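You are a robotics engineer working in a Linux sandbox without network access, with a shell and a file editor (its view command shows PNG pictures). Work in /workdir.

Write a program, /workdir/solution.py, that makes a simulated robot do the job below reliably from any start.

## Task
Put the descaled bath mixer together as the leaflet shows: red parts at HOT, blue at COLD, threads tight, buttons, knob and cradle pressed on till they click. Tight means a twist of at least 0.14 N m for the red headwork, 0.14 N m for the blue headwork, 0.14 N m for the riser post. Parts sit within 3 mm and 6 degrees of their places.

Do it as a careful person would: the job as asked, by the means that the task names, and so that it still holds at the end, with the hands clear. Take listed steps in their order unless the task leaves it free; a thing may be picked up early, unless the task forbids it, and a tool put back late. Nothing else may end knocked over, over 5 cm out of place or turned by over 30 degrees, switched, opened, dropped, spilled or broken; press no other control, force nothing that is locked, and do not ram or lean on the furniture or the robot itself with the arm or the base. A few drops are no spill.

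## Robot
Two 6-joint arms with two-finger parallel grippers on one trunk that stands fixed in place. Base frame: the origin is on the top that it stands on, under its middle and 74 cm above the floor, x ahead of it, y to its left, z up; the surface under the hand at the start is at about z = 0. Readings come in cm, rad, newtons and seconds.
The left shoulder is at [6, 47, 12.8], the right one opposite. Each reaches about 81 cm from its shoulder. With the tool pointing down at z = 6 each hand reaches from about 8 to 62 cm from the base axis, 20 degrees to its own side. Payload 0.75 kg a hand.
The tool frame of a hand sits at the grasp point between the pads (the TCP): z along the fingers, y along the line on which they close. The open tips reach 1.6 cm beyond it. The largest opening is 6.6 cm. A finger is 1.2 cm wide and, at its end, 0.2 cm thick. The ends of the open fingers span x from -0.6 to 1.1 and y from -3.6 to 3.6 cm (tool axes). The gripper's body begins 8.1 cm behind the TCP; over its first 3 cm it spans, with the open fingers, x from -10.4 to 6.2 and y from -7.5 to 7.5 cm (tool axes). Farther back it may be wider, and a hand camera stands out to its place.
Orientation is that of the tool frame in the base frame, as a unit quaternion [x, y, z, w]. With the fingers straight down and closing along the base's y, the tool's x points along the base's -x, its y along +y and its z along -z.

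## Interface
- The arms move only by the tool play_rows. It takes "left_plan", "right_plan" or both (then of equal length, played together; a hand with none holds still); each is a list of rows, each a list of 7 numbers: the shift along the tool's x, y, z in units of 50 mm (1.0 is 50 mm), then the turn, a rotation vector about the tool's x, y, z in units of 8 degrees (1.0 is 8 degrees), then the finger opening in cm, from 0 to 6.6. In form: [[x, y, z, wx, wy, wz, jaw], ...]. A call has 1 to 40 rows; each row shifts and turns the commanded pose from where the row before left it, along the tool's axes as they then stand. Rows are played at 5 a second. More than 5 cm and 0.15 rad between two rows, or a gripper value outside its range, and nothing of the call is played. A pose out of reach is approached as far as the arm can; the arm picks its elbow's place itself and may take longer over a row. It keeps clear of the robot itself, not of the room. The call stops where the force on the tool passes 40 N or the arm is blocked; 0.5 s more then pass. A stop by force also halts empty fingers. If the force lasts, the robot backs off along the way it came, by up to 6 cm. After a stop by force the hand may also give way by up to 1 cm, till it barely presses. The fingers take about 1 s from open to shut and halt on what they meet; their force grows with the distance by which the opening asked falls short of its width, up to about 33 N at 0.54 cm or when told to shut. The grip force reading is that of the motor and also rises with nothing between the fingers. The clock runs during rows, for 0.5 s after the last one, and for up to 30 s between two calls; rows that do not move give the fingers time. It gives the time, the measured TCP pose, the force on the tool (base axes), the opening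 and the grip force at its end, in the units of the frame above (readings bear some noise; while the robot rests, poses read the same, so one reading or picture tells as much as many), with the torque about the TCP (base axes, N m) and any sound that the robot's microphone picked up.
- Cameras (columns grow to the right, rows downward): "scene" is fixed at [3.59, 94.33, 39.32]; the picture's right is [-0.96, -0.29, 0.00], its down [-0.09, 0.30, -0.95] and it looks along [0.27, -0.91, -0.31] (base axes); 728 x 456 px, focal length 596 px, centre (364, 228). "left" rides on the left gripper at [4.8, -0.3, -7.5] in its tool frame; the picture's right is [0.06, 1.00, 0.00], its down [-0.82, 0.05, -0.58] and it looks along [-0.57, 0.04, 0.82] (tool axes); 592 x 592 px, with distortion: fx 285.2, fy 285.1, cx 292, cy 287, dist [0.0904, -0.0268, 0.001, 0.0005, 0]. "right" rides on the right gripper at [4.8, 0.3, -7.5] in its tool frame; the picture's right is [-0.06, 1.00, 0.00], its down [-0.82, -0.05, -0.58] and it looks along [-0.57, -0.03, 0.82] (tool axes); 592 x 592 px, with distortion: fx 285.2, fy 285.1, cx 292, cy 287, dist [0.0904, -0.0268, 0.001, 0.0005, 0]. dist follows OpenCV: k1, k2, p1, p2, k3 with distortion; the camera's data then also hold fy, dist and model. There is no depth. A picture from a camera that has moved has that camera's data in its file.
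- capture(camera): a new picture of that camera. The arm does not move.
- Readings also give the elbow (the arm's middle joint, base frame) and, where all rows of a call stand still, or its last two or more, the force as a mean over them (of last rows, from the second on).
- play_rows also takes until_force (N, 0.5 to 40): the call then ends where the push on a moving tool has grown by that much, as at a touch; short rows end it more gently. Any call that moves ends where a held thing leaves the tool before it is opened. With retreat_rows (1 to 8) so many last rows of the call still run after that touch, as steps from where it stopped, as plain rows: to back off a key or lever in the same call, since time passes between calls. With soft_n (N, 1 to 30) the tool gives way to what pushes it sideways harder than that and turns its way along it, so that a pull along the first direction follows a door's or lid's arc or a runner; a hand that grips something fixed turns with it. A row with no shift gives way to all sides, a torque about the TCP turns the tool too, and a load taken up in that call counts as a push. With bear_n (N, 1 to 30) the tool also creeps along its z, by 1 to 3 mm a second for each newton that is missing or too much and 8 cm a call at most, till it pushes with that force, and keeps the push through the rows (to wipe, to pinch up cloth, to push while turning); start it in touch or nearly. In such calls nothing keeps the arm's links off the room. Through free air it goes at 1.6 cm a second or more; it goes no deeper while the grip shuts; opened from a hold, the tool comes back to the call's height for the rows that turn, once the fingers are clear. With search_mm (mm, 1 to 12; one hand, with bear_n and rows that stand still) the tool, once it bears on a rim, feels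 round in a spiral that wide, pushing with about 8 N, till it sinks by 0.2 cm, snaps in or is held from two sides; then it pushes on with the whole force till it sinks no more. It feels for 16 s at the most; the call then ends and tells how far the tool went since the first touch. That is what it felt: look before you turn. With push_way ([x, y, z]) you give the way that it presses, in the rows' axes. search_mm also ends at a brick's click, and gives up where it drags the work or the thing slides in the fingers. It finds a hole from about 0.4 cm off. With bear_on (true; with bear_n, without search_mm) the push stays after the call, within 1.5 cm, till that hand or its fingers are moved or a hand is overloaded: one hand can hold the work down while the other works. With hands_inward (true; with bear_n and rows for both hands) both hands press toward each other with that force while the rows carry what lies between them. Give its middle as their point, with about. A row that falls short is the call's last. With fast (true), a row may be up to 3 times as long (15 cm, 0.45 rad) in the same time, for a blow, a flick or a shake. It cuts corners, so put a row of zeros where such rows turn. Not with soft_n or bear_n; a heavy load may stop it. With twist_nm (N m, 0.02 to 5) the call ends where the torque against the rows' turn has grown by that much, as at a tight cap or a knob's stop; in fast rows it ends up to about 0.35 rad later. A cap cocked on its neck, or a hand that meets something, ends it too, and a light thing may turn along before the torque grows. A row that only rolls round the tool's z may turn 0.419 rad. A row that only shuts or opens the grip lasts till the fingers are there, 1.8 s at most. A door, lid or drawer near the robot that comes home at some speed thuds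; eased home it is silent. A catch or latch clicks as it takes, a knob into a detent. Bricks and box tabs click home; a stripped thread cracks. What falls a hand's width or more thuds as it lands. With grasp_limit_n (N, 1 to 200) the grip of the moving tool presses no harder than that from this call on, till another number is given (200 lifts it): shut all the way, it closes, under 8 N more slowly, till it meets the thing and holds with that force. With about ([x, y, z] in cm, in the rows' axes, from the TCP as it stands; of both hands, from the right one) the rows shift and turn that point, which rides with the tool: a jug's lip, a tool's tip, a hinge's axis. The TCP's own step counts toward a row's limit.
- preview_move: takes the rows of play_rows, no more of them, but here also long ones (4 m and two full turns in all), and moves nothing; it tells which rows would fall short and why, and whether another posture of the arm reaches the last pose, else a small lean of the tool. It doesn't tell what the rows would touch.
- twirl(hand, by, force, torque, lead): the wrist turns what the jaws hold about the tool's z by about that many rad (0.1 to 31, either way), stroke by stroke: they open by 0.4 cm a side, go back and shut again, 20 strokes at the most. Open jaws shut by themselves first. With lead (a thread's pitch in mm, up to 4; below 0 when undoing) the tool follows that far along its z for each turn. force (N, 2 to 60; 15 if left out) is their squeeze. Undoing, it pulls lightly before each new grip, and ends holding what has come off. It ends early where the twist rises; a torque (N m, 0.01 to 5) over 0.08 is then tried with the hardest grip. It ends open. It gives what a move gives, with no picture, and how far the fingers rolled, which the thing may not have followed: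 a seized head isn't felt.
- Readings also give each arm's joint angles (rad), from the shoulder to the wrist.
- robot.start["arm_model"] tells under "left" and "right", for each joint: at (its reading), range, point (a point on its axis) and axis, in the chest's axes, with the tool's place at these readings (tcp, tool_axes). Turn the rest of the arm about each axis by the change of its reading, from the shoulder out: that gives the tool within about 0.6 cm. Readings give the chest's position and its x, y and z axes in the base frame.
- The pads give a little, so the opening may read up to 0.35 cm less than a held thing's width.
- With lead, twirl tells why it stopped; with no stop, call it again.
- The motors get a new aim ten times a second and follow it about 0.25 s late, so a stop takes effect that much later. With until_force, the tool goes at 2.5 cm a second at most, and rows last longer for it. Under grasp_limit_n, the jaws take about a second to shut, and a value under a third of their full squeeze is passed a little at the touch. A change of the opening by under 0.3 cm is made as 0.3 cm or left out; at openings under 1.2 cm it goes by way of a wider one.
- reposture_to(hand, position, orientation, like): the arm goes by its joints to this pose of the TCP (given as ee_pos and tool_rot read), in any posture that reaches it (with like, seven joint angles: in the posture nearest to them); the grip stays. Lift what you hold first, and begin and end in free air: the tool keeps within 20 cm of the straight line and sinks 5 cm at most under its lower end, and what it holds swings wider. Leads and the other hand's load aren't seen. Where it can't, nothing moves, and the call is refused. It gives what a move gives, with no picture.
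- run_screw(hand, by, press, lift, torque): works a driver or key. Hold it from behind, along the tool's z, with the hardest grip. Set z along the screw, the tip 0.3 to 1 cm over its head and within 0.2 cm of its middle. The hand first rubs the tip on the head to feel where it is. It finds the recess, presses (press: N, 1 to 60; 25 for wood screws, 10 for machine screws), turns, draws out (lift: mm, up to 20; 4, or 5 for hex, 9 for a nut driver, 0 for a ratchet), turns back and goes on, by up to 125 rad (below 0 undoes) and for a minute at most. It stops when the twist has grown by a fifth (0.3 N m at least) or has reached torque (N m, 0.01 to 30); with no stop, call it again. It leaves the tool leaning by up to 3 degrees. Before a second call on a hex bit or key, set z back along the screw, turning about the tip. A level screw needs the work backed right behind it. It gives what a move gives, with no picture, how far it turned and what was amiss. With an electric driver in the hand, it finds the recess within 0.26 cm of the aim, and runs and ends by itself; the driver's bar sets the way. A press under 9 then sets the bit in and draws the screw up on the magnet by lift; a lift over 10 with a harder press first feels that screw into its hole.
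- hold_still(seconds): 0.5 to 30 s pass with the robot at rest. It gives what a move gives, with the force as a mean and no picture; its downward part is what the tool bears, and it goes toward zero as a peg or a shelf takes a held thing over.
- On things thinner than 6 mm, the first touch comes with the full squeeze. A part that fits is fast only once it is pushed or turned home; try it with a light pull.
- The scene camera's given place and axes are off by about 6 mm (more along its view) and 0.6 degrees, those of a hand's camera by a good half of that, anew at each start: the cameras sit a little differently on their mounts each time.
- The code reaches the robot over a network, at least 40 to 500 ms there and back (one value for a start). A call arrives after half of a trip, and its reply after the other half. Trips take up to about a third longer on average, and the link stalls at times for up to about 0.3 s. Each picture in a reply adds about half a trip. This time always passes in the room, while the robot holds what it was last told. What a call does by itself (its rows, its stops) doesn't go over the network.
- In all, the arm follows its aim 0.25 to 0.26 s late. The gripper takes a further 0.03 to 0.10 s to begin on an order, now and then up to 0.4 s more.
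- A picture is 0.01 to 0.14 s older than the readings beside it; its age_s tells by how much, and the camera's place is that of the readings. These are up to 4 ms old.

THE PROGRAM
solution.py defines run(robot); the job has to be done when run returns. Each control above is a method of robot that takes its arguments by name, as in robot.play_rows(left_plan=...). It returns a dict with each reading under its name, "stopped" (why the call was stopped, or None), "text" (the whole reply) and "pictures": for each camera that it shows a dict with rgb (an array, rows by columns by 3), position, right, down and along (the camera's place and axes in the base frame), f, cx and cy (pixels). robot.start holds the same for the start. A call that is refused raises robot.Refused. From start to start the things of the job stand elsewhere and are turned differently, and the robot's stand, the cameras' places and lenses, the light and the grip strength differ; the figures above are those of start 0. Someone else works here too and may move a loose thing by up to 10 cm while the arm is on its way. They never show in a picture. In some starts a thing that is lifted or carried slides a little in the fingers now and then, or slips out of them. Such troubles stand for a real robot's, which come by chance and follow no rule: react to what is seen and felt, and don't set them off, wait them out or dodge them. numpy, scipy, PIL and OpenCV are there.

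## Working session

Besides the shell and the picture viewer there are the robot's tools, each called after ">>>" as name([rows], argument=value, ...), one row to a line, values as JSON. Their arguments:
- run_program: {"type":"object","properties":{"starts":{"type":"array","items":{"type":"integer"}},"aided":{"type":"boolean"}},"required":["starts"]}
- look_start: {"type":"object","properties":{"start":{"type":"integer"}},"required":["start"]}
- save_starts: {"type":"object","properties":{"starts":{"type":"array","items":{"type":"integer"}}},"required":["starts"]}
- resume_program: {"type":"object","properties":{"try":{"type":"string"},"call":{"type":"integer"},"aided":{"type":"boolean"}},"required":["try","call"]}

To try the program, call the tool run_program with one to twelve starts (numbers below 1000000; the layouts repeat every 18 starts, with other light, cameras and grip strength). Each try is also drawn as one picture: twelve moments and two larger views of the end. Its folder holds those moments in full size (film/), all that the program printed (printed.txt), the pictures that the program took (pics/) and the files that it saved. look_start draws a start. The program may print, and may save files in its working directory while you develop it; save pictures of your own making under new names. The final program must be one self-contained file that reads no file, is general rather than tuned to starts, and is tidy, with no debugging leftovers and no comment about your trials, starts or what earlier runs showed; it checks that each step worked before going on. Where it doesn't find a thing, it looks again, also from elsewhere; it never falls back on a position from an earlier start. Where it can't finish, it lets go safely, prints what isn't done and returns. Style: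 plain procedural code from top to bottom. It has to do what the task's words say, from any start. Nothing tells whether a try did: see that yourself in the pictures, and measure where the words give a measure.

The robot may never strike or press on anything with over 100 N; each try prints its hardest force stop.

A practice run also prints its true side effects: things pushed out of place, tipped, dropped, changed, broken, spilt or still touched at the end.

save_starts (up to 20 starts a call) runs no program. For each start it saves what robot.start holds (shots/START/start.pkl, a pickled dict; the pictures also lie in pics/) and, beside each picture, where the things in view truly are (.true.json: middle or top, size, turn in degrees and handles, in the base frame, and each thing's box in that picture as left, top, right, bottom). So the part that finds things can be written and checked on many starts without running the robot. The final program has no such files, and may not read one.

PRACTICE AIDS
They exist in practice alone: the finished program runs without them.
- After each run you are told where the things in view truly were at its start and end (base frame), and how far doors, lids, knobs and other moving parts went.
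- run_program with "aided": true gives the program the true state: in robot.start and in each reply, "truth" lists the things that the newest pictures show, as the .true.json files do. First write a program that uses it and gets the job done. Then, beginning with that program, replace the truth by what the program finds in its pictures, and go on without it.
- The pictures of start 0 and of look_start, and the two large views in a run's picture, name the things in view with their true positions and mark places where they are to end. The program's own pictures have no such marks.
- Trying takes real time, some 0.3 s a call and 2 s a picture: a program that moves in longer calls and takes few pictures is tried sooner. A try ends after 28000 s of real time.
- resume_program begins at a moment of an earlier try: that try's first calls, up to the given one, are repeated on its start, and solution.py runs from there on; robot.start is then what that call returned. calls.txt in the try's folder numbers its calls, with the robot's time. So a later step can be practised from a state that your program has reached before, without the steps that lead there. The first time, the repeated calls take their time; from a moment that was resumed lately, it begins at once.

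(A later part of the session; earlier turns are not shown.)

```bash
cd /workdir && cat src/p7_plan.py src/p8_job.py m_dev.py
```

```text
# ---------------------------------------------------------------- planning
# A grip is the pose of the tool in the frame of the part that it holds.

PAD = vec(0.25, 0, 0.8)
BACK_OFF = vec(-1.5, 0, -2.5)

# For each part: the points that may lie between the pads, its width there,
# the turns round its axis at which it may be taken (first, step) and the most that the tool may lean to it.
GRIPS = {
    "piston": ([(0, 0, 2.6)], 1.6, (0, 15), 110),
    "jumper": ([(0, 0, 1.8), (0, 0, 2.4)], 0.6, (0, 15), 110),
    "headwork": ([(0, 0, 1.5), (0, 0, 1.8)], 2.8, (0, 30), 110),
    "shroud": ([(0, 0, 1.3)], 4.0, (0, 15), 110),
    "handle": ([(0, 0, 1.5)], 2.2, (45, 90), 20),
    "knob": ([(0, 0, 1.4)], 2.1, (0, 15), 110),
    "button": ([(0, 0, 0.8), (0, 0, 1.1)], 2.1, (0, 15), 110),
    "riser": ([(0, 0, 4.4), (0, 0, 6.0)], 1.4, (0, 15), 110),
    "cradle": ([(0, 0, 1.3)], 1.8, (0, 180), 30),
    "handset": ([(-0.8, 0, 0)], 2.2, (0, 180), 40)}


def box_points(low, high, step):
    axes = [np.linspace(a, b, int((b - a) / step + 0.99) + 1) for a, b in zip(low, high)]
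    return np.stack(np.meshgrid(*axes), -1).reshape(-1, 3)


FINGER = np.vstack([box_points((np.interp(back, (-1.6, 7), (-0.16, -3.2)), np.interp(back, (-1.6, 7), (0, 0.8)), -back),
                               (np.interp(back, (-1.6, 7), (0.83, 2.9)), np.interp(back, (-1.6, 4.4), (0.15, 2.7)), -back),
                               1.3 + 0.3 * back)
                    for back in (-1.6, -1.2, -0.7, -0.1, 0.7, 1.7, 3, 4.4, 6.5)])
PALM = np.vstack([box_points((-4, -7.5, -11.5), (3, 7.5, -8.1), 3.5), box_points((-11.5, -2.2, -13.5), (-5.5, 2.2, -8.3), 3),
                  box_points((4, -1, -10), (6.2, 1, -7.3), 3), box_points((-3.5, -3.5, -23), (3.5, 3.5, -15), 4)])


def family(kind):
    return kind.split()[-1]


def symmetries(kind):
    return np.linspace(0, 2 * np.pi, KINDS[kind][1] or 24, endpoint=False)


def hand_points(opening):
    """Points on the hand, and the distance that each should keep."""
    points = np.vstack([on_finger(FINGER, -1, opening), on_finger(FINGER, 1, opening), PALM])
    return points, np.interp(-points[:, 2], (-1.6, 0, 8), (0.5, 0.6, 2.0))


def room(poses, points, margins, tree):
    """For each pose, the least share of its margin that a point keeps from the things and the ground."""
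    placed = np.array([carry(pose, points) for pose in poses])
    distance = tree.query(placed, distance_upper_bound=np.max(margins))[0]
    distance = np.minimum(distance, placed[..., 2] - ground_height(placed, 0.2) + 0.35)
    return np.minimum((distance / margins).min(1), 1)


def strain(hand, pose):
    """How awkward a tool pose is for the arm; infinite where it cannot be held."""
    arm, q = ARM[hand], joints_for(hand, pose)
    if q is None:
        return np.inf
    bend = q[2] - np.arctan2(arm["upper"][0], arm["upper"][2])
    spare = np.r_[q - arm["low"], arm["high"] - q, q[4] - 0.25, bend - 0.25]
    if spare.min() < 0.06:
        return np.inf
    return 0.02 / spare.min() + 3 * max(0, 0.7 - bend) + 2 * max(0, 0.7 - q[4]) + 0.03 * abs(q[[3, 5]]).sum()


def pose_cost(hand, poses, opening, tree):
    """The cost of working through these tool poses, of which the first is the tightest."""
    cost = max(strain(hand, pose) for pose in poses)
    if cost == np.inf:
        return cost
    share = room(poses, *hand_points(opening), tree).min()
    return cost + 6 * (1 - share) + 0.8 * angle(poses[0][1][:, 2], -UP) if share > 0.55 else np.inf


def grips_of(kind):
    """Yields what tells each grip from the others, and the grip."""
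    points, _, (first, step), most = GRIPS[family(kind)]
    for point, shallow, lean, turn in product(points, (0, 0.35), range(-most, most + 1, 10), range(first, 360, step)):
        R = rot_z(np.radians(turn)) @ rot_y(np.radians(lean)) @ DOWN
        yield (point, shallow, lean, turn), (vec(*point) - R @ (PAD + shallow * UP), R)


def approach_opening(kind):
    return GRIPS[family(kind)][1] + 1.5


def release_opening(kind):
    return GRIPS[family(kind)][1] + 1.0


def alike_poses(thing):
    """The thing's pose, with a round one's y axis level; a lying piston also the other way round."""
    position, R = thing["pose"]
    if KINDS[thing["kind"]][1] == 0:
        R = rot_z(np.arctan2(R[1, 2], R[0, 2])) @ rot_y(angle(R[:, 2], UP))
    if thing["kind"] == "piston":
        return [(position, R), chain((position, R), (3.2 * UP, rot_y(np.pi)))]
    return [(position, R)]


def pick_options(thing):
    """All ways to take a thing where it is, as (cost, hand, key, grip, tool pose)."""
    tree, options = solid(THINGS), []
    for pose in alike_poses(thing):
        for key, grip in grips_of(thing["kind"]):
            at = chain(pose, grip)
            if at[1][2, 2] > -0.6 or abs(at[1][2, 1]) > 0.5:
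                continue
            for hand in HANDS:
                cost = pose_cost(hand, [at, shifted(at, 1.5 * UP), shifted(at, 5 * UP)], approach_opening(thing["kind"]), tree)
                if cost < np.inf:
                    options.append((cost + abs(at[1][2, 1]) + 3 * key[1], hand, key, grip, at))
    return sorted(options, key=lambda option: option[0])


def release_height(goal, grip):
    """How far above its seat a part has to be let go, for the fingers to stay over the mouth of a bore."""
    if goal.get("how") not in ("drop", "screw"):
        return 0.0
    tips = carry(grip, FINGER[FINGER[:, 2] > -1])[:, 2].min()
    return max(goal["mouth"] - tips + 0.4, 0.3)


def put_option(hand, kind, grip, goal, tree):
    """The cost of the best way to bring a held part to its goal, and the part's pose there."""
    best = np.inf, None
    for spin in goal["spins"]:
        seat = goal["pose"][0], goal["pose"][1] @ rot_z(spin)
        at = chain(seat, grip)
        hover = shifted(at, (goal["mouth"] + 0.8) * UP)
        poses = [shifted(at, release_height(goal, grip) * UP), hover, chain(hover, (BACK_OFF, EYE))]
        best = min(best, (pose_cost(hand, poses, release_opening(kind), tree), seat), key=lambda option: option[0])
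    return best[0] + (goal.get("how") == "drop") * release_height(goal, grip) / 2, best[1]


def direct_plan(thing, goal, options):
    """The best way to take a thing and bring it to its goal with one hand, as (cost, hand, grip, tool pose, seat)."""
    tree, known = solid([other for other in THINGS if other is not thing]), {}
    best = (np.inf,)
    for cost, hand, key, grip, at in options:
        if cost > best[0]:
            break
        key = hand, key[:3] if len(goal["spins"]) > 6 else key
        if key not in known:
            known[key] = put_option(hand, thing["kind"], grip, goal, tree)
            best = min(best, (cost + known[key][0], hand, grip, at, known[key][1]), key=lambda plan: plan[0])
    return best


def free_spots(thing):
    """Places on the bare table with room round them, those that both hands reach first."""
    grid = np.mgrid[14:44:2, -40:41:2, 0:1].reshape(3, -1).T * 1.0
    reach = norm(thing["shape"]["centres"][:, :2]).max() + 2.5
    others = solid([other for other in THINGS if other is not thing])
    flat = ground_height(grid, reach - 1.5) == ground_height(grid, 1.5 - reach)
    grid[:, 2] = ground_height(grid)
    clear = np.min([others.query(grid + z * UP)[0] for z in (1, 4, 7)], 0)
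    far = np.max([norm(grid - ARM[hand]["shoulder"]) for hand in HANDS], 0) - 1.5 * np.minimum(clear, 7)
    spots = []
    for k in np.argsort(far):
        if flat[k] and clear[k] > reach and all(norm(grid[k] - spot) > 6 for spot in spots):
            spots.append(grid[k])
    return spots


def relay_plan(thing, goal, options):
    """A way to set a thing down from where it can be brought to its goal; and the goal of that first leg."""
    kind, found, start = thing["kind"], [], thing["pose"]
    for tilt in KINDS[kind][2][:2]:
        for spot in free_spots(thing)[:5]:
            repeats = 1 if tilt else KINDS[kind][1] or 8
            for yaw in np.arange(0, 6.2 / repeats, np.pi / 4):
                R = rot_z(yaw) @ rot_x(np.radians(tilt))
                rest = {"pose": (spot + template(thing["shape"], R)[0], R), "mouth": 0.3, "spins": symmetries(kind)}
                first = direct_plan(thing, rest, options)
                if first[0] < np.inf:
                    thing["pose"] = rest["pose"]
                    found.append((first[0] + min(direct_plan(thing, goal, pick_options(thing))[0], 20), first, rest))
                    thing["pose"] = start
            if found and min(item[0] for item in found) < 6:
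                break
        if found and min(item[0] for item in found) < 20:
            break
    return min(found, key=lambda item: item[0]) if found else (np.inf, None, None)


def travel(hand, goal, jaw=None):
    """Takes the arm to these joint readings, lifting it from the shoulder as far as the way needs."""
    arm, start = ARM[hand], ARM[hand]["q"]
    points, margins = hand_points(arm["opening"] if jaw is None else jaw)
    if arm["held"]:
        load = carry(inverse(arm["grip"]), arm["held"]["shape"]["centres"][::12])
        points, margins = np.vstack([points, load]), np.r_[margins, np.full(len(load), 0.6)]
    tree, lift, best = solid([thing for thing in THINGS if thing is not arm["held"]]), vec(0, -1, 0, 0, 0, 0), (np.inf,)
    for up, down in sorted(np.mgrid[0:7, 0:7].reshape(2, -1).T.tolist(), key=sum):
        corners = [start, start + lift * 0.08 * up, goal + lift * 0.08 * down, goal]
        legs = [joint_line(hand, a, b) for a, b in zip(corners, corners[1:])]
        path = np.array([start] + sum(legs, []))
        poses = [true_tool(hand, q, arm["play"]) for q in np.vstack([path[1:-1], (path[1:] + path[:-1]) / 2])]
        away = np.array([min(norm(pose[0] - true_tool(hand, q, arm["play"])[0]) for q in (start, goal)) for pose in poses])
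        share = room(poses, points, margins + np.minimum(0.3 * away, 1.5)[:, None], tree)[away > 1]
        cost = 0.03 * (up + down) + 4 * (1 - share.min(initial=1))
        best = min(best, (cost, legs, up, down), key=lambda option: option[0])
        if best[0] <= 0.03 * (up + down + 1):
            break
    dbg("travel", hand, best[0], best[2:], level=2)  #DEV
    return follow(hand, sum([leg + leg[-1:] for leg in best[1] if abs(leg[-1] - start).max() > 1e-9], []) or [goal], jaw)


# ---------------------------------------------------------------- the job
# For each step: the part, its place on the mixer, how far above that it first meets the mixer, and what makes it fast.

HOT, COLD = -9, 9
STEPS = (("piston", (0, 0, 5.9), 3.18, "drop"),
         ("jumper", (HOT, 0, 5.0), 3.47, "drop"),
         ("jumper", (COLD, 0, 5.0), 3.47, "drop"),
         ("red headwork", (HOT, 0, 7.67), 0.8, "screw"),
         ("blue headwork", (COLD, 0, 7.67), 0.8, "screw"),
         ("shroud", (HOT, 0, 8.47), 6.0, "set"),
         ("shroud", (COLD, 0, 8.47), 6.0, "set"),
         ("handle", (HOT, 0, 11.6), 2.87, "set"),
         ("handle", (COLD, 0, 11.6), 2.87, "set"),
         ("knob", (0, -5.6, 8.1), 1.1, "press"),
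         ("red button", (HOT, 0, 13.6), 0.87, "press"),
         ("blue button", (COLD, 0, 13.6), 0.87, "press"),
         ("riser", (0, 0, 8.27), 0.81, "screw"),
         ("cradle", (0, 0, 17.77), 1.2, "press"),
         ("handset", (0.28, 0, 21.05), 2.4, "lay"))


def mixer():
    return next(thing for thing in THINGS if thing["kind"] == "mixer")


def goal_of(step):
    kind, place, mouth, how = step
    spins = symmetries("riser" if how == "screw" else kind)
    return {"pose": chain(mixer()["pose"], (vec(*place), EYE)), "mouth": mouth, "spins": spins, "how": how}


def park(hand):
    s = np.sign(ARM[hand]["shoulder"][1])
    q = solve(hand, (vec(22, 46 * s, 24), DOWN))
    if abs(q - ARM[hand]["q"]).max() > 0.1:
        travel(hand, q) if THINGS else follow(hand, joint_line(hand, ARM[hand]["q"], q))


def work_with(hand):
    park(HANDS[1 - HANDS.index(hand)])


def survey():
    views = []
    for hand in HANDS:
        work_with(hand)
        for pose in survey_poses(hand):
            follow(hand, joint_line(hand, ARM[hand]["q"], solve(hand, pose)), OPEN, rest=0)
            views.append(look(hand))
    support = calibrate(views)
    dbg("support", support)  #DEV
    for hand in HANDS:
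        learn_table_colour(hand, [view for view in views if view["hand"] == hand])
    missing = find(list(SLABS), views, *TABLE)
    level_world(views)
    find_leaflet()
    for hand in HANDS:
        foot = lathe([(10, 0, BLACK), (10, 7, BLACK), (6, 8, BLACK), (6, 17, BLACK), (0, 17)], ORIGIN, circle(48), 1)
        THINGS.append({"kind": "arm", "shape": joined(foot), "pose": (ARM[hand]["shoulder"] * vec(1, 1, 0), EYE)})
    missing += find([step[0] for step in STEPS], views, *TABLE)
    for thing in THINGS:
        stand_upright(thing)
    dbg("missing", missing)  #DEV


def stand_upright(thing):
    """Sets a thing that is seen to stand nearly upright on level ground exactly so."""
    position, R = thing["pose"]
    floor = ground_height(position)
    if angle(R[:, 2], UP) < 0.1 and abs(position[2] - floor) < 0.25:
        thing["pose"] = np.r_[position[:2], floor], swing(R[:, 2], UP) @ R
        return True
    return False


def sight_loose(thing, view):
    """Fits a thing on the table to a new picture; tells whether it is still there."""
    tilt = 0.01 if stand_upright(thing) else 0.06
    seen = settle(dict(thing), [view], [0.3, 0.3, 0.08, tilt, tilt, 0.1], (0.5, 0.25, 0.1))
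    dbg("loose", thing["kind"], seen["pose"][0] - thing["pose"][0], np.array(seen["detail"]))  #DEV
    show(view, seen, "loose")  #DEV
    if seen["match"] > 0.4:
        thing.update(seen)
    return seen["match"] > 0.4


def sight_held(hand, view, spread):
    """Fits the held part to a picture, in the tool's frame."""
    arm = ARM[hand]
    inside = dict(view, camera=camera_mount(hand))
    inside["clear"] = clear_pixels(view)
    thing = dict(arm["held"], pose=inverse(arm["grip"]))
    A = lever(thing["pose"][0] - PAD)
    settle(thing, [inside], A @ np.diag(np.square(spread)) @ A.T, (3 * spread[0], 0.15, 0.08))
    dbg("held", gap(thing["pose"], inverse(arm["grip"])) * vec(10, 10, 10, 57, 57, 57), np.array(thing["detail"]))  #DEV
    show(inside, thing, "held")  #DEV
    arm["grip"] = inverse(thing["pose"])
    view["clear"] = inside["clear"] & (draw(inside, thing["shape"], thing["pose"])[0] == 0)
    return thing["match"]


def sight_mixer(view, spread, reaches):
    thing = mixer()
    before = thing["pose"]
    A = lever(before[0] - view["camera"][0] - 12 * view["camera"][1][:, 2])
    thing["pose"], edges, _ = fit(thing["shape"], before, [view], A @ np.diag(np.square(spread)) @ A.T, reaches, shake=0.005)
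    dbg("mixer", gap(thing["pose"], before) * vec(10, 10, 10, 57, 57, 57), edges)  #DEV
    show(view, thing, "mixer")  #DEV
    return edges


def take(thing, hand, grip, at):
    arm, kind = ARM[hand], thing["kind"]
    work_with(hand)
    hover = shifted(at, 5 * UP)
    travel(hand, joints_for(hand, hover), OPEN)
    before = chain(at, inverse(grip))
    part = chain(inverse(thing["pose"]), before)
    if not sight_loose(thing, look(hand)):
        return False
    at = chain(chain(thing["pose"], part), grip)
    slide(hand, shifted(at, 2.5 * UP), jaw=approach_opening(kind), rest=2)
    miss = slide(hand, at, free=False)
    dbg("at part", 10 * miss)  #DEV
    if norm(miss) > 0.15:
        miss = slide(hand, at, free=False)
        dbg("at part", 10 * miss)  #DEV
    part = chain(inverse(tool(hand)), chain(thing["pose"], part))
    set_jaw(hand, 0)
    dbg("opening", arm["opening"], JOB["reply"][hand + "_grasp_force"])  #DEV
    if arm["opening"] < GRIPS[family(kind)][1] - 0.55:
        set_jaw(hand, approach_opening(kind))
        slide(hand, hover)
        return False
    axis = part[1][:, 0 if kind == "handset" else 2]
    point = local(part, PAD) * (vec(1, 0, 0) if kind == "handset" else UP)
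    R = swing(axis, axis * vec(1, 0, 1)) @ part[1]
    arm.update(held=thing, grip=inverse((carry(part, point) * vec(1, 0, 1) - R @ point, R)))
    slide(hand, shifted(tool(hand), 4 * UP))
    return True


def held_pose(hand):
    return chain(tool(hand), inverse(ARM[hand]["grip"]))


def bring(hand, seat, height, **options):
    """Moves the held part to a height over its seat; tells by how much it misses that."""
    slide(hand, chain(shifted(seat, height * UP), ARM[hand]["grip"]), **options)
    miss = held_pose(hand)[0] - seat[0] - height * UP
    dbg("bring %.2f" % height, 10 * miss, np.degrees(angle(held_pose(hand)[1][:, 2], seat[1][:, 2])), ARM[hand]["force"])  #DEV
    return miss


def let_go(hand):
    arm = ARM[hand]
    thing, arm["held"] = arm["held"], None
    thing["pose"] = held_pose(hand)
    follow(hand, [arm["q"]], rest=0, free=False)
    set_jaw(hand, release_opening(thing["kind"]))
    path = straight_line(hand, tool(hand), shifted(tool(hand), 3 * UP))
    follow(hand, path or [arm["q"] - vec(0, 0.06, 0, 0, 0, 0)], rest=0)
    set_jaw(hand, OPEN)


def put(hand, goal, step=None):
    arm = ARM[hand]
    thing = arm["held"]
    cost, seat = put_option(hand, thing["kind"], arm["grip"], goal, solid([other for other in THINGS if other is not thing]))
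    if seat is None:
        seat = goal["seat"]
    mouth, release = goal["mouth"], release_height(goal, arm["grip"])
    hover = chain(shifted(seat, (mouth + 0.8) * UP), arm["grip"])
    travel(hand, joints_for(hand, chain(hover, (BACK_OFF, EYE))))
    dbg("opening", arm["opening"])  #DEV
    view = look(hand)
    sight_held(hand, view, (0.12, 0.03, 0.1, 0.015, 0.06, 0.05))
    if step:
        on_mixer = chain(inverse(mixer()["pose"]), seat)
        sight_mixer(view, (0.25, 0.25, 0.12, 0.004, 0.004, 0.01), (0.5, 0.2, 0.08))
        seat = chain(mixer()["pose"], on_mixer)
    bring(hand, seat, mouth + 0.9)
    if step:
        view = look(hand)
        sight_held(hand, view, (0.05, 0.02, 0.05, 0.01, 0.02, 0.02))
        sight_mixer(view, (0.08, 0.08, 0.05, 0.002, 0.002, 0.004), (0.15, 0.08))
        seat = chain(mixer()["pose"], on_mixer)
    for height in (0.55, 0.3):
        bring(hand, seat, mouth + height)
    height, searched = mouth, False
    while height > release - 0.25:
        height -= 0.35 if height > mouth - 1 or height < release + 1 else 0.7
        miss = bring(hand, seat, height, free=False, step=0.3)
        if miss[2] > 0.45:
            tell(hand, thing, "blocked")  #DEV
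            if searched or not step or miss[2] + height < release + 0.2:
                break
            searched = True
            follow(hand, [arm["q"]], rest=0, free=False)
            reply = JOB["robot"].play_rows(**{hand + "_plan": [[0] * 7] * 3}, bear_n=8, search_mm=4,
                                           push_way=[float(x) for x in -read_pose(hand, JOB["reply"])[1][2]])
            take_readings(reply)
            arm["lag"] = np.zeros(6)
            dbg("search", 10 * (held_pose(hand)[0] - seat[0]))  #DEV
            tell(hand, thing, "searched")  #DEV
            seat = np.r_[held_pose(hand)[0][:2], seat[0][2]], seat[1]
            height = (held_pose(hand)[0] - seat[0])[2]
    if goal.get("how") == "press":
        for force in (10, 18, 28):
            push(hand, -force * UP, held_pose(hand)[0])
            dbg("push", force, 10 * (held_pose(hand)[0] - seat[0]), arm["force"])  #DEV
    tell(hand, thing, "down")  #DEV
    let_go(hand)
    view = look(hand)
    tell(None, thing, "free")  #DEV
    show(view, thing, "free")  #DEV


def screw(thing, step):
    goal = goal_of(step)
    height, width = {"headwork": (1.15, 2.8), "riser": (3.4, 1.4)}[family(step[0])]
    tree, options = solid(THINGS), []
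    for hand in HANDS:
        for spin in goal["spins"]:
            at = thing["pose"][0] + (height + 1.6) * UP, rot_z(spin) @ DOWN
            options.append((pose_cost(hand, [at], width + 1.5, tree), hand, at))
    cost, hand, at = min(options, key=lambda option: option[0])
    dbg("screw", hand, cost)  #DEV
    if cost == np.inf:
        return
    work_with(hand)
    above = joints_for(hand, at) - vec(0, 0.07, 0, 0, 0, 0)
    travel(hand, above, OPEN)
    view = look(hand)
    sight_mixer(view, (0.25, 0.25, 0.12, 0.004, 0.004, 0.01), (0.5, 0.2, 0.08))
    seat = goal_of(step)["pose"]
    at = np.r_[seat[0][:2], at[0][2]], at[1]
    follow(hand, joint_line(hand, ARM[hand]["q"], joints_for(hand, at) - vec(0, 0.015, 0, 0, 0, 0)), width + 1.5, rest=2)
    dbg("at screw", 10 * slide(hand, at), 10 * slide(hand, at))  #DEV
    for _ in range(3):
        reply = JOB["robot"].twirl(hand=hand, by=12.0, force=25, torque=0.3, lead=2.0)
        take_readings(reply)
        ARM[hand].update(lag=np.zeros(6), jaw=ARM[hand]["opening"])
        dbg("twirl", 10 * (tool(hand)[0] - at[0]), reply["stopped"])  #DEV
        tell(hand, thing, "twirled")  #DEV
        if tool(hand)[0][2] < at[0][2] - 1.0 or "twist" in reply["text"] or "tight" in reply["text"]:
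            break
    set_jaw(hand, OPEN)
    follow(hand, joint_line(hand, ARM[hand]["q"], ARM[hand]["q"] - vec(0, 0.07, 0, 0, 0, 0)))


def install(step):
    for attempt in range(4):
        goal, plans = goal_of(step), []
        for thing in THINGS:
            if thing["kind"] == step[0]:
                options = pick_options(thing)
                plans.append((direct_plan(thing, goal, options), thing, options))
        if not plans:
            return False
        plan, thing, options = min(plans, key=lambda item: item[0][0])
        relay = plan[0] > 5 and relay_plan(thing, goal, options)
        if relay and relay[0] + 1 < plan[0]:
            _, plan, goal = relay
        if plan[0] == np.inf:
            dbg("NO PLAN", step, len(options))  #DEV
            return False
        cost, hand, grip, at, goal["seat"] = plan
        dbg("PLAN", step[:2], "direct" if "how" in goal else "relay", hand, cost, "lean %d" % np.degrees(np.arcsin(grip[1][2, 0])), middle_of(thing))  #DEV
        if not take(thing, hand, grip, at):
            continue
        put(hand, goal, step if "how" in goal else None)
        if "how" not in goal:
            continue
        if goal["how"] == "screw":
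            screw(thing, step)
        THINGS[:] = [other for other in THINGS if other is not thing]
        if goal["how"] != "drop":
            mixer()["shape"] = joined(mixer()["shape"], moved(thing["shape"], (vec(*step[1]), EYE)))
        return True
    return False


def run(robot):
    begin(robot)
    survey()
    for step in STEPS:
        if not install(step):
            print("Not done:", step[0])
    for hand in HANDS:
        park(hand)

NAMES={'mixer':'bath mixer body','jumper':'washer jumper','shroud':'bell shroud','piston':'diverter piston','handle':'cross handle','handset':'shower handset','red button':'red index button','blue button':'blue index button','knob':'diverter knob','riser':'riser post','cradle':'handset cradle'}
def show(v,thing,tag):
    u=project(v,local(v['camera'],points_of(thing)))[0]; c=(u.min(0)+u.max(0))/2; h=np.ptp(u,axis=0).max()*0.75+10
    if tag=='mixer' or h>230: c,h=vec(290,230),230
    s=180/h; M=np.array([[s,0,180-s*c[0]],[0,s,180-s*c[1]]]); im=cv2.warpAffine(v['rgb'][:,:,::-1].copy(),M,(360,360),flags=cv2.INTER_CUBIC)
    for p in outline_points(v,thing['shape'],thing['pose'])[1]@M[:,:2].T+M[:,2]: cv2.circle(im,tuple(np.int32(p*16).tolist()),12,(0,255,0),-1,cv2.LINE_AA,4)
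    cv2.imwrite('s%04d_%s.jpg'%(LAST['n'],tag),im)
def tell(hand,thing,tag):
    """true place of the thing on the mixer"""
    if not LAST['truth']: return
    if hand: look(hand)
    T=LAST['truth']; m=[t for t in T if t['name']=='bath mixer body']
    if m: LAST['m']=m[0]
    if 'm' not in LAST: return
    m=LAST['m']; R=rot_z(np.radians(m['yaw'])); M=(vec(*m['centre'])*vec(1,1,0)+R@vec(0,2.3,0),R)
    p=held_pose(hand)[0] if hand and ARM[hand]['held'] else thing['pose'][0]
    c=[t for t in T if t['name']==NAMES.get(thing['kind'],thing['kind'])]
    if not c: return dbg('TRUE',tag,'unseen')
    t=min(c,key=lambda t:norm(vec(*t['centre'])-p)); q=thing['shape']['quads'].reshape(-1,3); mid=(q.min(0)+q.max(0))/2
    dbg('TRUE',tag,thing['kind'],local(M,vec(*t['centre']))-mid,'tilt',t['tilt'],'yaw',(t['yaw']-m['yaw']+180)%360-180,'mixer',m['centre'],m['yaw'])
```

```bash
cd /workdir && cat src/p4_shapes.py src/p5_fit.py
```

```text
# ---------------------------------------------------------------- shapes
# A shape is a mesh of small quads.  A profile runs from the bottom, up the outside and into the bore,
# as rows of radius, height and the stuff of the band that follows.

BRASS, CHROME, RED, BLUE, WHITE, WOOD, MAT, BLACK, BORE = range(9)
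MAT_TOP, BOARD_TOP = 0.8, 2.0


def circle(sides):
    turns = np.arange(sides) * 2 * np.pi / sides
    return np.c_[np.cos(turns), np.sin(turns)]


def polygon(corners, step):
    return np.vstack([np.linspace(a, b, int(norm(b - a) / step + 0.993), endpoint=False)
                      for a, b in zip(corners, np.roll(corners, -1, 0))])


def lathe(profile, pose=ORIGIN, outline=circle(24), step=0.4):
    rows = np.array([(*row, 0)[:3] for row in profile], float)
    size = vec(norm(outline).max(), 1)
    counts = (norm(np.diff(rows[:, :2], axis=0) * size) / step + 0.993).astype(int)
    fine = np.vstack([np.linspace(a, b, n, endpoint=False) for a, b, n in zip(rows, rows[1:], counts)] + [rows[-1]])
    stuff = np.repeat(rows[:-1, 2], counts).astype(int)
    grid = carry(pose, np.dstack([fine[:, None, :1] * outline, np.repeat(fine[:, 1:2], len(outline), 1)]))
    beside = np.roll(grid, -1, 1)
    quads = np.stack([grid[:-1], beside[:-1], beside[1:], grid[1:]], 2).reshape(-1, 4, 3)
    faces = np.arange(len(quads)).reshape(len(stuff), -1)
    ends = np.vstack([np.stack(pair, 2).reshape(-1, 2, 3) for pair in ((grid[1:-1], beside[1:-1]), (grid[:-1], grid[1:]))])
    sides = np.vstack([np.stack(pair, 2).reshape(-1, 2) for pair in ((faces[:-1], faces[1:]), (np.roll(faces, 1, 1), faces))])
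    normals = unit(np.cross(quads[:, 2] - quads[:, 0], quads[:, 3] - quads[:, 1]))
    stuff = np.repeat(stuff, len(outline))
    bent = (normals[sides[:, 0]] * normals[sides[:, 1]]).sum(1) < 0.72
    return {"quads": quads, "normals": normals, "stuff": stuff, "ends": ends, "sides": sides,
            "crisp": bent & (stuff[sides[:, 0]] < BLACK) | (stuff[sides[:, 0]] != stuff[sides[:, 1]])}


def along(start, way):
    return vec(*start), swing(UP, unit(vec(*way)))


def tube(points, radius, sides=16):
    points = np.array(points, float)
    return [lathe([(radius, 0, CHROME), (radius, norm(b - a))], along(a, b - a), circle(sides))
            for a, b in zip(points, points[1:])]


def block(low, high, stuff, step):
    (x0, y0, z0), (x1, y1, z1) = low, high
    corners = np.array([(1, 1), (-1, 1), (-1, -1), (1, -1)]) * vec(x1 - x0, y1 - y0) / 2
    return lathe([(0, z0, stuff), (1, z0, stuff), (1, z1, stuff), (0, z1)], (vec(x0 + x1, y0 + y1, 0) / 2, EYE),
                 polygon(corners, step), 2 * step)


def moved(shape, pose):
    return dict(shape, quads=carry(pose, shape["quads"]), ends=carry(pose, shape["ends"]),
                normals=shape["normals"] @ pose[1].T)


def joined(*shapes):
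    firsts = np.cumsum([0] + [len(shape["quads"]) for shape in shapes])
    whole = {key: np.concatenate([shape[key] for shape in shapes]) for key in ("quads", "normals", "stuff", "ends", "crisp")}
    whole["sides"] = np.vstack([shape["sides"] + first for shape, first in zip(shapes, firsts)])
    quads = whole["quads"]
    whole["centres"] = quads.mean(1)
    outside = whole["centres"] + 0.7 * whole["normals"]
    whole["open"] = (cKDTree(whole["centres"]).query(outside)[0] > 0.5) | (whole["stuff"] == BLACK)
    whole["slab"] = (whole["stuff"] == (MAT if MAT in whole["stuff"] else WOOD))
    whole["areas"] = norm(np.cross(quads[:, 2] - quads[:, 0], quads[:, 3] - quads[:, 1])) / 2
    return whole


def copies(shapes, count):
    return [moved(shape, (np.zeros(3), rot_z(2 * np.pi * k / count))) for k in range(count) for shape in shapes]


def jumper_shape():
    return joined(lathe([(0, 0, BLACK), (0.88, 0, BLACK), (0.88, 0.3, BRASS), (0.9, 0.5, BRASS), (0.3, 0.5, BRASS),
                         (0.3, 2.88, BRASS), (0.2, 3.0, BRASS), (0, 3.0)]))


def piston_shape():
    return joined(lathe([(0, 0, BRASS), (0.68, 0, BRASS), (0.8, 0.13, BRASS), (0.8, 0.43, BLACK), (0.8, 0.78, BRASS),
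                         (0.8, 2.42, BLACK), (0.8, 2.77, BRASS), (0.8, 3.07, BRASS), (0.68, 3.2, BRASS), (0, 3.2)]))


def headwork_shape(colour):
    return joined(
        lathe([(0.38, 0.5, BORE), (0.38, 0, BRASS), (0.92, 0, BRASS), (1.0, 0.8)]),
        lathe([(0.6, 0.8, BRASS), (1.5, 0.8, BRASS), (1.5, 2.0, BRASS), (0.6, 2.0)], ORIGIN, polygon(circle(6), 0.3)),
        lathe([(0.88, 2.0, BRASS), (0.92, 2.2, colour), (0.92, 3.12, colour), (0.4, 3.12, BRASS), (0.4, 6.72, BRASS),
               (0.3, 6.8, BRASS), (0, 6.8)]))


def shroud_shape():
    return joined(lathe([(1.0, 2.7, BORE), (1.85, 1.3, BORE), (1.9, 0, CHROME), (2.06, 0, CHROME), (1.97, 0.9, CHROME),
                         (1.9, 1.7, CHROME), (1.54, 2.46, CHROME), (1.0, 3.1, CHROME), (0.48, 3.1, BLACK), (0.48, 2.8, BLACK),
                         (0, 2.8)]))


def handle_shape():
    spoke = lathe([(0.34, 0.9, CHROME), (0.32, 1.78, CHROME), (0.52, 2.3, CHROME), (0.55, 2.5, CHROME), (0.28, 2.8, CHROME),
                   (0, 2.8)], along((0, 0, 1.2), (1, 0, 0)), circle(12))
    hub = lathe([(0, 0.5, BLACK), (0.44, 0.5, BLACK), (0.44, 0, CHROME), (0.95, 0, CHROME), (1.08, 1.6, CHROME),
                 (0.96, 2.0, CHROME), (0.44, 2.0, BLACK), (0.44, 1.5, BLACK), (0, 1.5)])
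    return joined(hub, *copies([spoke], 4))


def button_shape(colour):
    return joined(lathe([(0, 0.5, BORE), (0.42, 0.5, BORE), (0.42, 0, CHROME), (1.04, 0, CHROME), (1.04, 0.44, colour),
                         (1.05, 1.1, colour), (0.92, 1.4, colour), (0, 1.4)]))


def knob_shape():
    return joined(lathe([(0, 0.8, BORE), (0.35, 0.8, BORE), (0.35, 0, WHITE), (1.0, 0, WHITE), (1.07, 1.72, WHITE),
                         (0.82, 2.2, WHITE), (0, 2.2)]))


def riser_shape():
    return joined(lathe([(0, 0.9, BORE), (1.3, 0.9, BORE), (1.3, 0, CHROME), (1.78, 0, CHROME), (1.78, 1.2, CHROME),
                         (1.6, 1.45, CHROME), (1.32, 2.2, CHROME), (0.7, 3.2, CHROME), (0.7, 8.4, CHROME), (0.9, 8.85, CHROME),
                         (0.9, 9.5, CHROME), (0.4, 9.5, BRASS), (0.4, 10.6, BRASS), (0.3, 10.7, BRASS), (0, 10.7)]))


def cradle_shape():
    prong = [(0, 1.8), (0.95, 1.85), (1.48, 2.3), (1.48, 3.55), (2.02, 4.47)]
    forks = [piece for side in (-1, 1) for piece in tube([(3.8, side * y, z) for y, z in prong], 0.28, 10)]
    hub = lathe([(0.42, 0.5, BORE), (0.42, 0, CHROME), (0.9, 0, CHROME), (0.9, 1.78, CHROME), (0.7, 2.0, CHROME), (0, 2.0)])
    return joined(hub, *copies(forks + [block((0.6, -0.42, 1.7), (3.6, 0.42, 2.0), CHROME, 0.3)], 2))


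def handset_shape():
    """The grip lies along x, and the head hangs at its -x end."""
    grip = lathe([(0.63, -7.6, CHROME), (0.63, -5.7, CHROME), (1.12, -5.7, CHROME), (1.28, -5.3, CHROME), (1.1, -4.95, WHITE),
                  (1.1, 5.9, CHROME), (1.28, 6.25, CHROME), (1.12, 6.64, CHROME), (0.8, 6.64, BRASS), (0.8, 8.15, BRASS),
                  (0, 8.15)], along((0, 0, 0), (1, 0, 0)))
    head = lathe([(0, -3.4, CHROME), (2.5, -3.4, CHROME), (2.62, -2.95, CHROME), (1.23, -2.25, CHROME), (0.68, -1.5, CHROME),
                  (0.63, -1.1)], (vec(-9.1, 0, 0), EYE))
    return joined(grip, head, *tube([(-7.6, 0, 0), (-8.65, 0, -0.15), (-9.1, 0, -1.1)], 0.63))


def mixer_shape():
    """COLD is at +x and the spout points to -y."""
    port = lathe([(2.6, 2, CHROME), (2.6, 2.35, CHROME), (1.35, 3.15, CHROME), (1.35, 4.15, CHROME), (2.05, 5.7, CHROME),
                  (2.05, 8.47, CHROME), (1.06, 8.47, BORE), (1.06, 6, BORE), (0, 6)], (vec(9, 0, 0), EYE))
    centre = lathe([(1.2, 4.2, CHROME), (1.96, 4.8, CHROME), (1.96, 8.27, CHROME), (1.23, 8.27, BRASS), (1.23, 9.08, BRASS),
                    (0.94, 9.08, BORE), (0.94, 7, BORE), (0, 7)])
    pin = lathe([(0.8, 7, CHROME), (0.8, 8.1, CHROME), (0.29, 8.1, BRASS), (0.29, 9.2, BRASS), (0, 9.2)],
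                (vec(0, -5.6, 0), EYE), circle(16))
    spout = tube([(0, -1.8, 5.7), (0, -6.7, 6.3), (0, -8.1, 6.0), (0, -8.85, 4.55)], 1.05)
    board = block((-13.5, -7.68, 0), (13.5, 5.3, BOARD_TOP), WOOD, 1)
    return joined(centre, pin, board, *spout, *copies([port] + tube([(2, 0, 5.74), (7, 0, 5.74)], 1.1), 2))


def mat_shape(width, *fittings):
    return joined(block((-10.5, -width / 2, 0), (10.5, width / 2, MAT_TOP), MAT, 1), *fittings)


def pegged_mat_shape():
    return mat_shape(20, *[lathe([(0.3, 0.8, WOOD), (0.3, 2, WOOD), (0, 2)], (vec(7.5, y, 0), EYE), circle(8))
                           for y in (-1.5, 5.5)])


def blocked_mat_shape():
    return mat_shape(24, *[block((5.5, y - 0.4, 0.8), (9.5, y + 0.4, 4.3), WOOD, 0.5) for y in (-5.8, 1.9)])


# ---------------------------------------------------------------- fitting shapes to pictures

FINGER_EDGES = (((0.83, 0.15, 1.6), (1.57, 1.66, -2.0), 14), ((-0.16, 0, 1.6), (-2.31, 0.58, -4.5), 20),
                ((0.83, 0, 1.6), (-0.16, 0, 1.6), 6))
FINGER_HULLS = (((0.83, 0, 1.6), (-0.16, 0, 1.6), (0.83, 0.15, 1.6), (2.1, 0.57, -4.4), (2.1, 2.66, -4.4),
                 (-3.2, 0.8, -7), (-3.2, 2.7, -7)),
                ((2.1, 0.57, -4.4), (2.1, 2.7, -4.4), (3.1, 0.7, -5.3), (3.1, 2.7, -5.3), (2.8, 0.7, -7.5), (2.8, 2.9, -7.5),
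                 (-3.2, 0.8, -7), (-3.2, 2.9, -7), (-3.2, 0.3, -8.1), (-3.2, 2.9, -8.1)))


def on_finger(points, side, opening):
    return (np.array(points, float) + vec(0, opening / 2, 0)) * vec(1, side, 1)


def clear_pixels(view):
    """Where the picture shows the room, not the hand's own fingers."""
    if "clear" not in view:
        hidden = np.uint8(~ARM[view["hand"]]["inside"])
        for hull in FINGER_HULLS:
            for side in (-1, 1):
                pixels = project(view, local(camera_mount(view["hand"]), on_finger(hull, side, view["jaw"])))[0]
                cv2.fillConvexPoly(hidden, cv2.convexHull(np.int32(pixels.round())), 1)
        view["clear"] = cv2.dilate(hidden, np.ones((5, 5), np.uint8)) == 0
    return view["clear"]


def pick(image, pixels):
    """The image's values at these pixels; zero outside it."""
    x, y = np.moveaxis(np.int32(pixels + 0.5), -1, 0)
    inside = (x >= 0) & (y >= 0) & (x < image.shape[1]) & (y < image.shape[0])
    values = image[y * inside, x * inside]
    values[~inside] = 0
    return values


def draw(view, shape, pose):
    """For each pixel, one more than the number of the quad seen there; and which quads face the camera."""
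    seen = chain(inverse(view["camera"]), pose)
    pixels, depth = project(view, carry(seen, shape["quads"]))
    sightlines = shape["centres"] - inverse(seen)[0]
    front = (sightlines * shape["normals"]).sum(1) < 0
    order = np.flatnonzero(front & (shape["stuff"] != WOOD) & (shape["stuff"] != MAT) & (depth.min(1) > 1))
    order = order[np.argsort(-depth[order].mean(1))]
    image = np.zeros(view["rgb"].shape[:2], np.uint16)
    for number, corners in zip(order.tolist(), np.int32(pixels[order] * 16)):
        cv2.fillConvexPoly(image, corners, number + 1, shift=4)
    return image, front, np.r_[1e3, depth.mean(1)]


def outline_points(view, shape, pose):
    """The shape's visible edges: their numbers, middles in the picture, normals there and lengths."""
    image, front, depths = draw(view, shape, pose)
    one, two = front[shape["sides"]].T
    edges = np.flatnonzero((one != two) | (shape["crisp"] & one))
    ends, depth = project(view, local(view["camera"], carry(pose, shape["ends"][edges])))
    middle, way = ends.mean(1), ends[:, 1] - ends[:, 0]
    across = unit(way[:, ::-1] * vec(1, -1))
    cover = np.max([depths[pick(image, middle + k * across)] for k in (-1, 0, 1)], 0)
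    good = (depth.min(1) > 2) & (depth.mean(1) < cover + 0.3) & (norm(way) > 0.7)
    for k in (-2, 2):
        good &= pick(clear_pixels(view), middle + k * across)
    return edges[good], middle[good], across[good], norm(way)[good]


def edge_peaks(rgb, middles, across, reach):
    """Searches across each edge; gives the offsets of the steps in colour there, and how clear they are."""
    offsets = np.arange(-reach - 1, reach + 1.1, 0.5)
    beside = across[:, ::-1] * vec(1, -1)
    lines = [middles[:, None] + offsets[:, None] * across[:, None] + k * beside[:, None] for k in (-1.5, 0, 1.5)]
    lines = [cv2.remap(rgb, np.float32(line), None, cv2.INTER_CUBIC).astype(np.float32) for line in lines]
    mean = cv2.blur(sum(lines) / 3, (3, 1))
    step = norm(mean[:, 2:] - mean[:, :-2]) - norm(lines[2] - lines[0])[:, 1:-1] / 6
    step /= 5 + 0.06 * mean[:, 1:-1].mean(2)
    left, mid, right = step[:, :-2], step[:, 1:-1], step[:, 2:]
    clear = np.where((mid > left) & (mid >= right) & (mid > 0), mid ** 2 / (1 + mid ** 2), 0)
    where = offsets[2:-2] + 0.25 * (right - left) / np.maximum(2 * mid - left - right, 1e-6)
    best = np.argsort(-clear, 1)[:, :3 + int(reach / 2)]
    return np.take_along_axis(where, best, 1), np.take_along_axis(clear, best, 1)


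def pixel_slopes(view, points, across):
    """How fast points move across their edges in the picture as they move in the base frame."""
    C, R = view["camera"]
    p = local(view["camera"], points)
    slopes = np.c_[across, -(across * p[:, :2]).sum(1) / p[:, 2]] / p[:, 2:]
    return ARM[view["hand"]]["f"] * slopes @ R.T


def weigh_peaks(where, clear, expected, width):
    """For each edge: how far its peaks lie from where it is expected, and how much to trust that."""
    miss = where - expected[:, None]
    share = clear * np.exp(-0.5 * (miss / width[:, None]) ** 2)
    total = share.sum(1)
    return (share * miss).sum(1) / (total + 1e-9), total / (total + 0.25)


def fit(shape, pose, views, spread, reaches=(0.3, 0.12), prior=None, shake=0.04):
    """Moves a shape onto the edges in the pictures.

    spread is how far (shift, turn) it may well lie from the prior pose, reaches how far each pass searches,
    shake how far each picture may be off by itself.  Gives the pose, the share of its edges that were found,
    and the pose's covariance.
    """
    prior = pose if prior is None else prior
    firmness = np.diag(np.array(spread, float) ** -2) if np.ndim(spread) == 1 else np.linalg.inv(spread)
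    for reach in reaches:
        found = []
        for view in views:
            edges, middles, across, lengths = outline_points(view, shape, pose)
            if len(edges) < 8:
                continue
            points = carry(pose, shape["ends"][edges].mean(1))
            slopes = pixel_slopes(view, points, across)
            scale = norm(slopes)
            peaks = edge_peaks(view["rgb"], middles, across, int(np.clip(1.6 * reach * np.median(scale), 3, 30)))
            found.append((np.c_[slopes, np.cross(points - pose[0], slopes)], scale, np.minimum(lengths, 8) / 8, *peaks))
        if not found:
            return pose, 0.0, np.linalg.inv(firmness)
        step, own = np.zeros(6), np.zeros((len(found), 3))
        for shrink in np.geomspace(0.7, 0.25, 7):
            H, g, hit, keep = firmness.copy(), firmness @ (gap(prior, pose) - step), 0, []
            for (J, scale, size, where, clear), shift in zip(found, own):
                width = np.maximum(shrink * reach * scale, 0.7)
                miss, trust = weigh_peaks(where, clear, J @ step + J[:, :3] @ shift, width)
                weighted = J.T * size * trust / (0.5 * width.mean()) ** 2
                Hv, gv = weighted @ J, weighted @ (miss + J[:, :3] @ shift)
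                give = np.linalg.inv(Hv[:3, :3] + EYE / shake ** 2)
                H += Hv - Hv[:, :3] @ give @ Hv[:3]
                g += gv - Hv[:, :3] @ give @ gv[:3]
                hit += size @ trust
                keep.append((give, Hv[:3], gv[:3]))
            change = np.linalg.solve(H, g)
            step += change
            own = [give @ (gv - Hv @ change) for give, Hv, gv in keep]
        pose = nudged(pose, step)
    return pose, hit / sum(item[2].sum() for item in found), np.linalg.inv(H)


def sight_fingers(hand, views):
    """Finds where the camera sits on its hand from the outline of the open fingers."""
    arm = ARM[hand]
    rgb = np.maximum(np.median([view["rgb"] for view in views], 0), 60).astype(np.uint8)
    ends = np.vstack([np.stack([line[1:-2], line[2:-1]], 1) for line in (np.linspace(a, b, n + 3) for a, b, n in FINGER_EDGES)])
    ends = np.vstack([on_finger(ends, side, views[0]["jaw"]) for side in (-1, 1)])
    value, firmness = arm["cal"][18:], np.diag(CAL_SPREAD[18:] ** -2)
    for reach in (20, 10, 5, 3):
        view = {"hand": hand, "camera": nudged(arm["mount"], value)}
        pixels = project(view, local(view["camera"], ends))[0]
        across = unit((pixels[:, 1] - pixels[:, 0])[:, ::-1] * vec(1, -1))
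        where, clear = edge_peaks(rgb, pixels.mean(1), across, reach)
        clear *= (clear > 0.6) & pick(arm["inside"], pixels.mean(1))[:, None]
        slopes = -pixel_slopes(view, ends.mean(1), across)
        J, step = np.c_[slopes, np.cross(ends.mean(1) - view["camera"][0], slopes)], np.zeros(6)
        for width in np.geomspace(0.6 * reach, 0.25 * reach, 4):
            miss, trust = weigh_peaks(where, clear, J @ step, np.full(len(J), width))
            H = J.T * trust @ J / (0.7 * width) ** 2
            step += np.linalg.solve(H + firmness, J.T @ (trust * miss) / (0.7 * width) ** 2 - firmness @ (value + step))
        value = value + step
    if trust.mean() > 0.35:
        arm["mount_seen"] = value, H + firmness
    dbg("fingers", hand, value[:3], np.degrees(value[3:]), trust.mean())  #DEV
```

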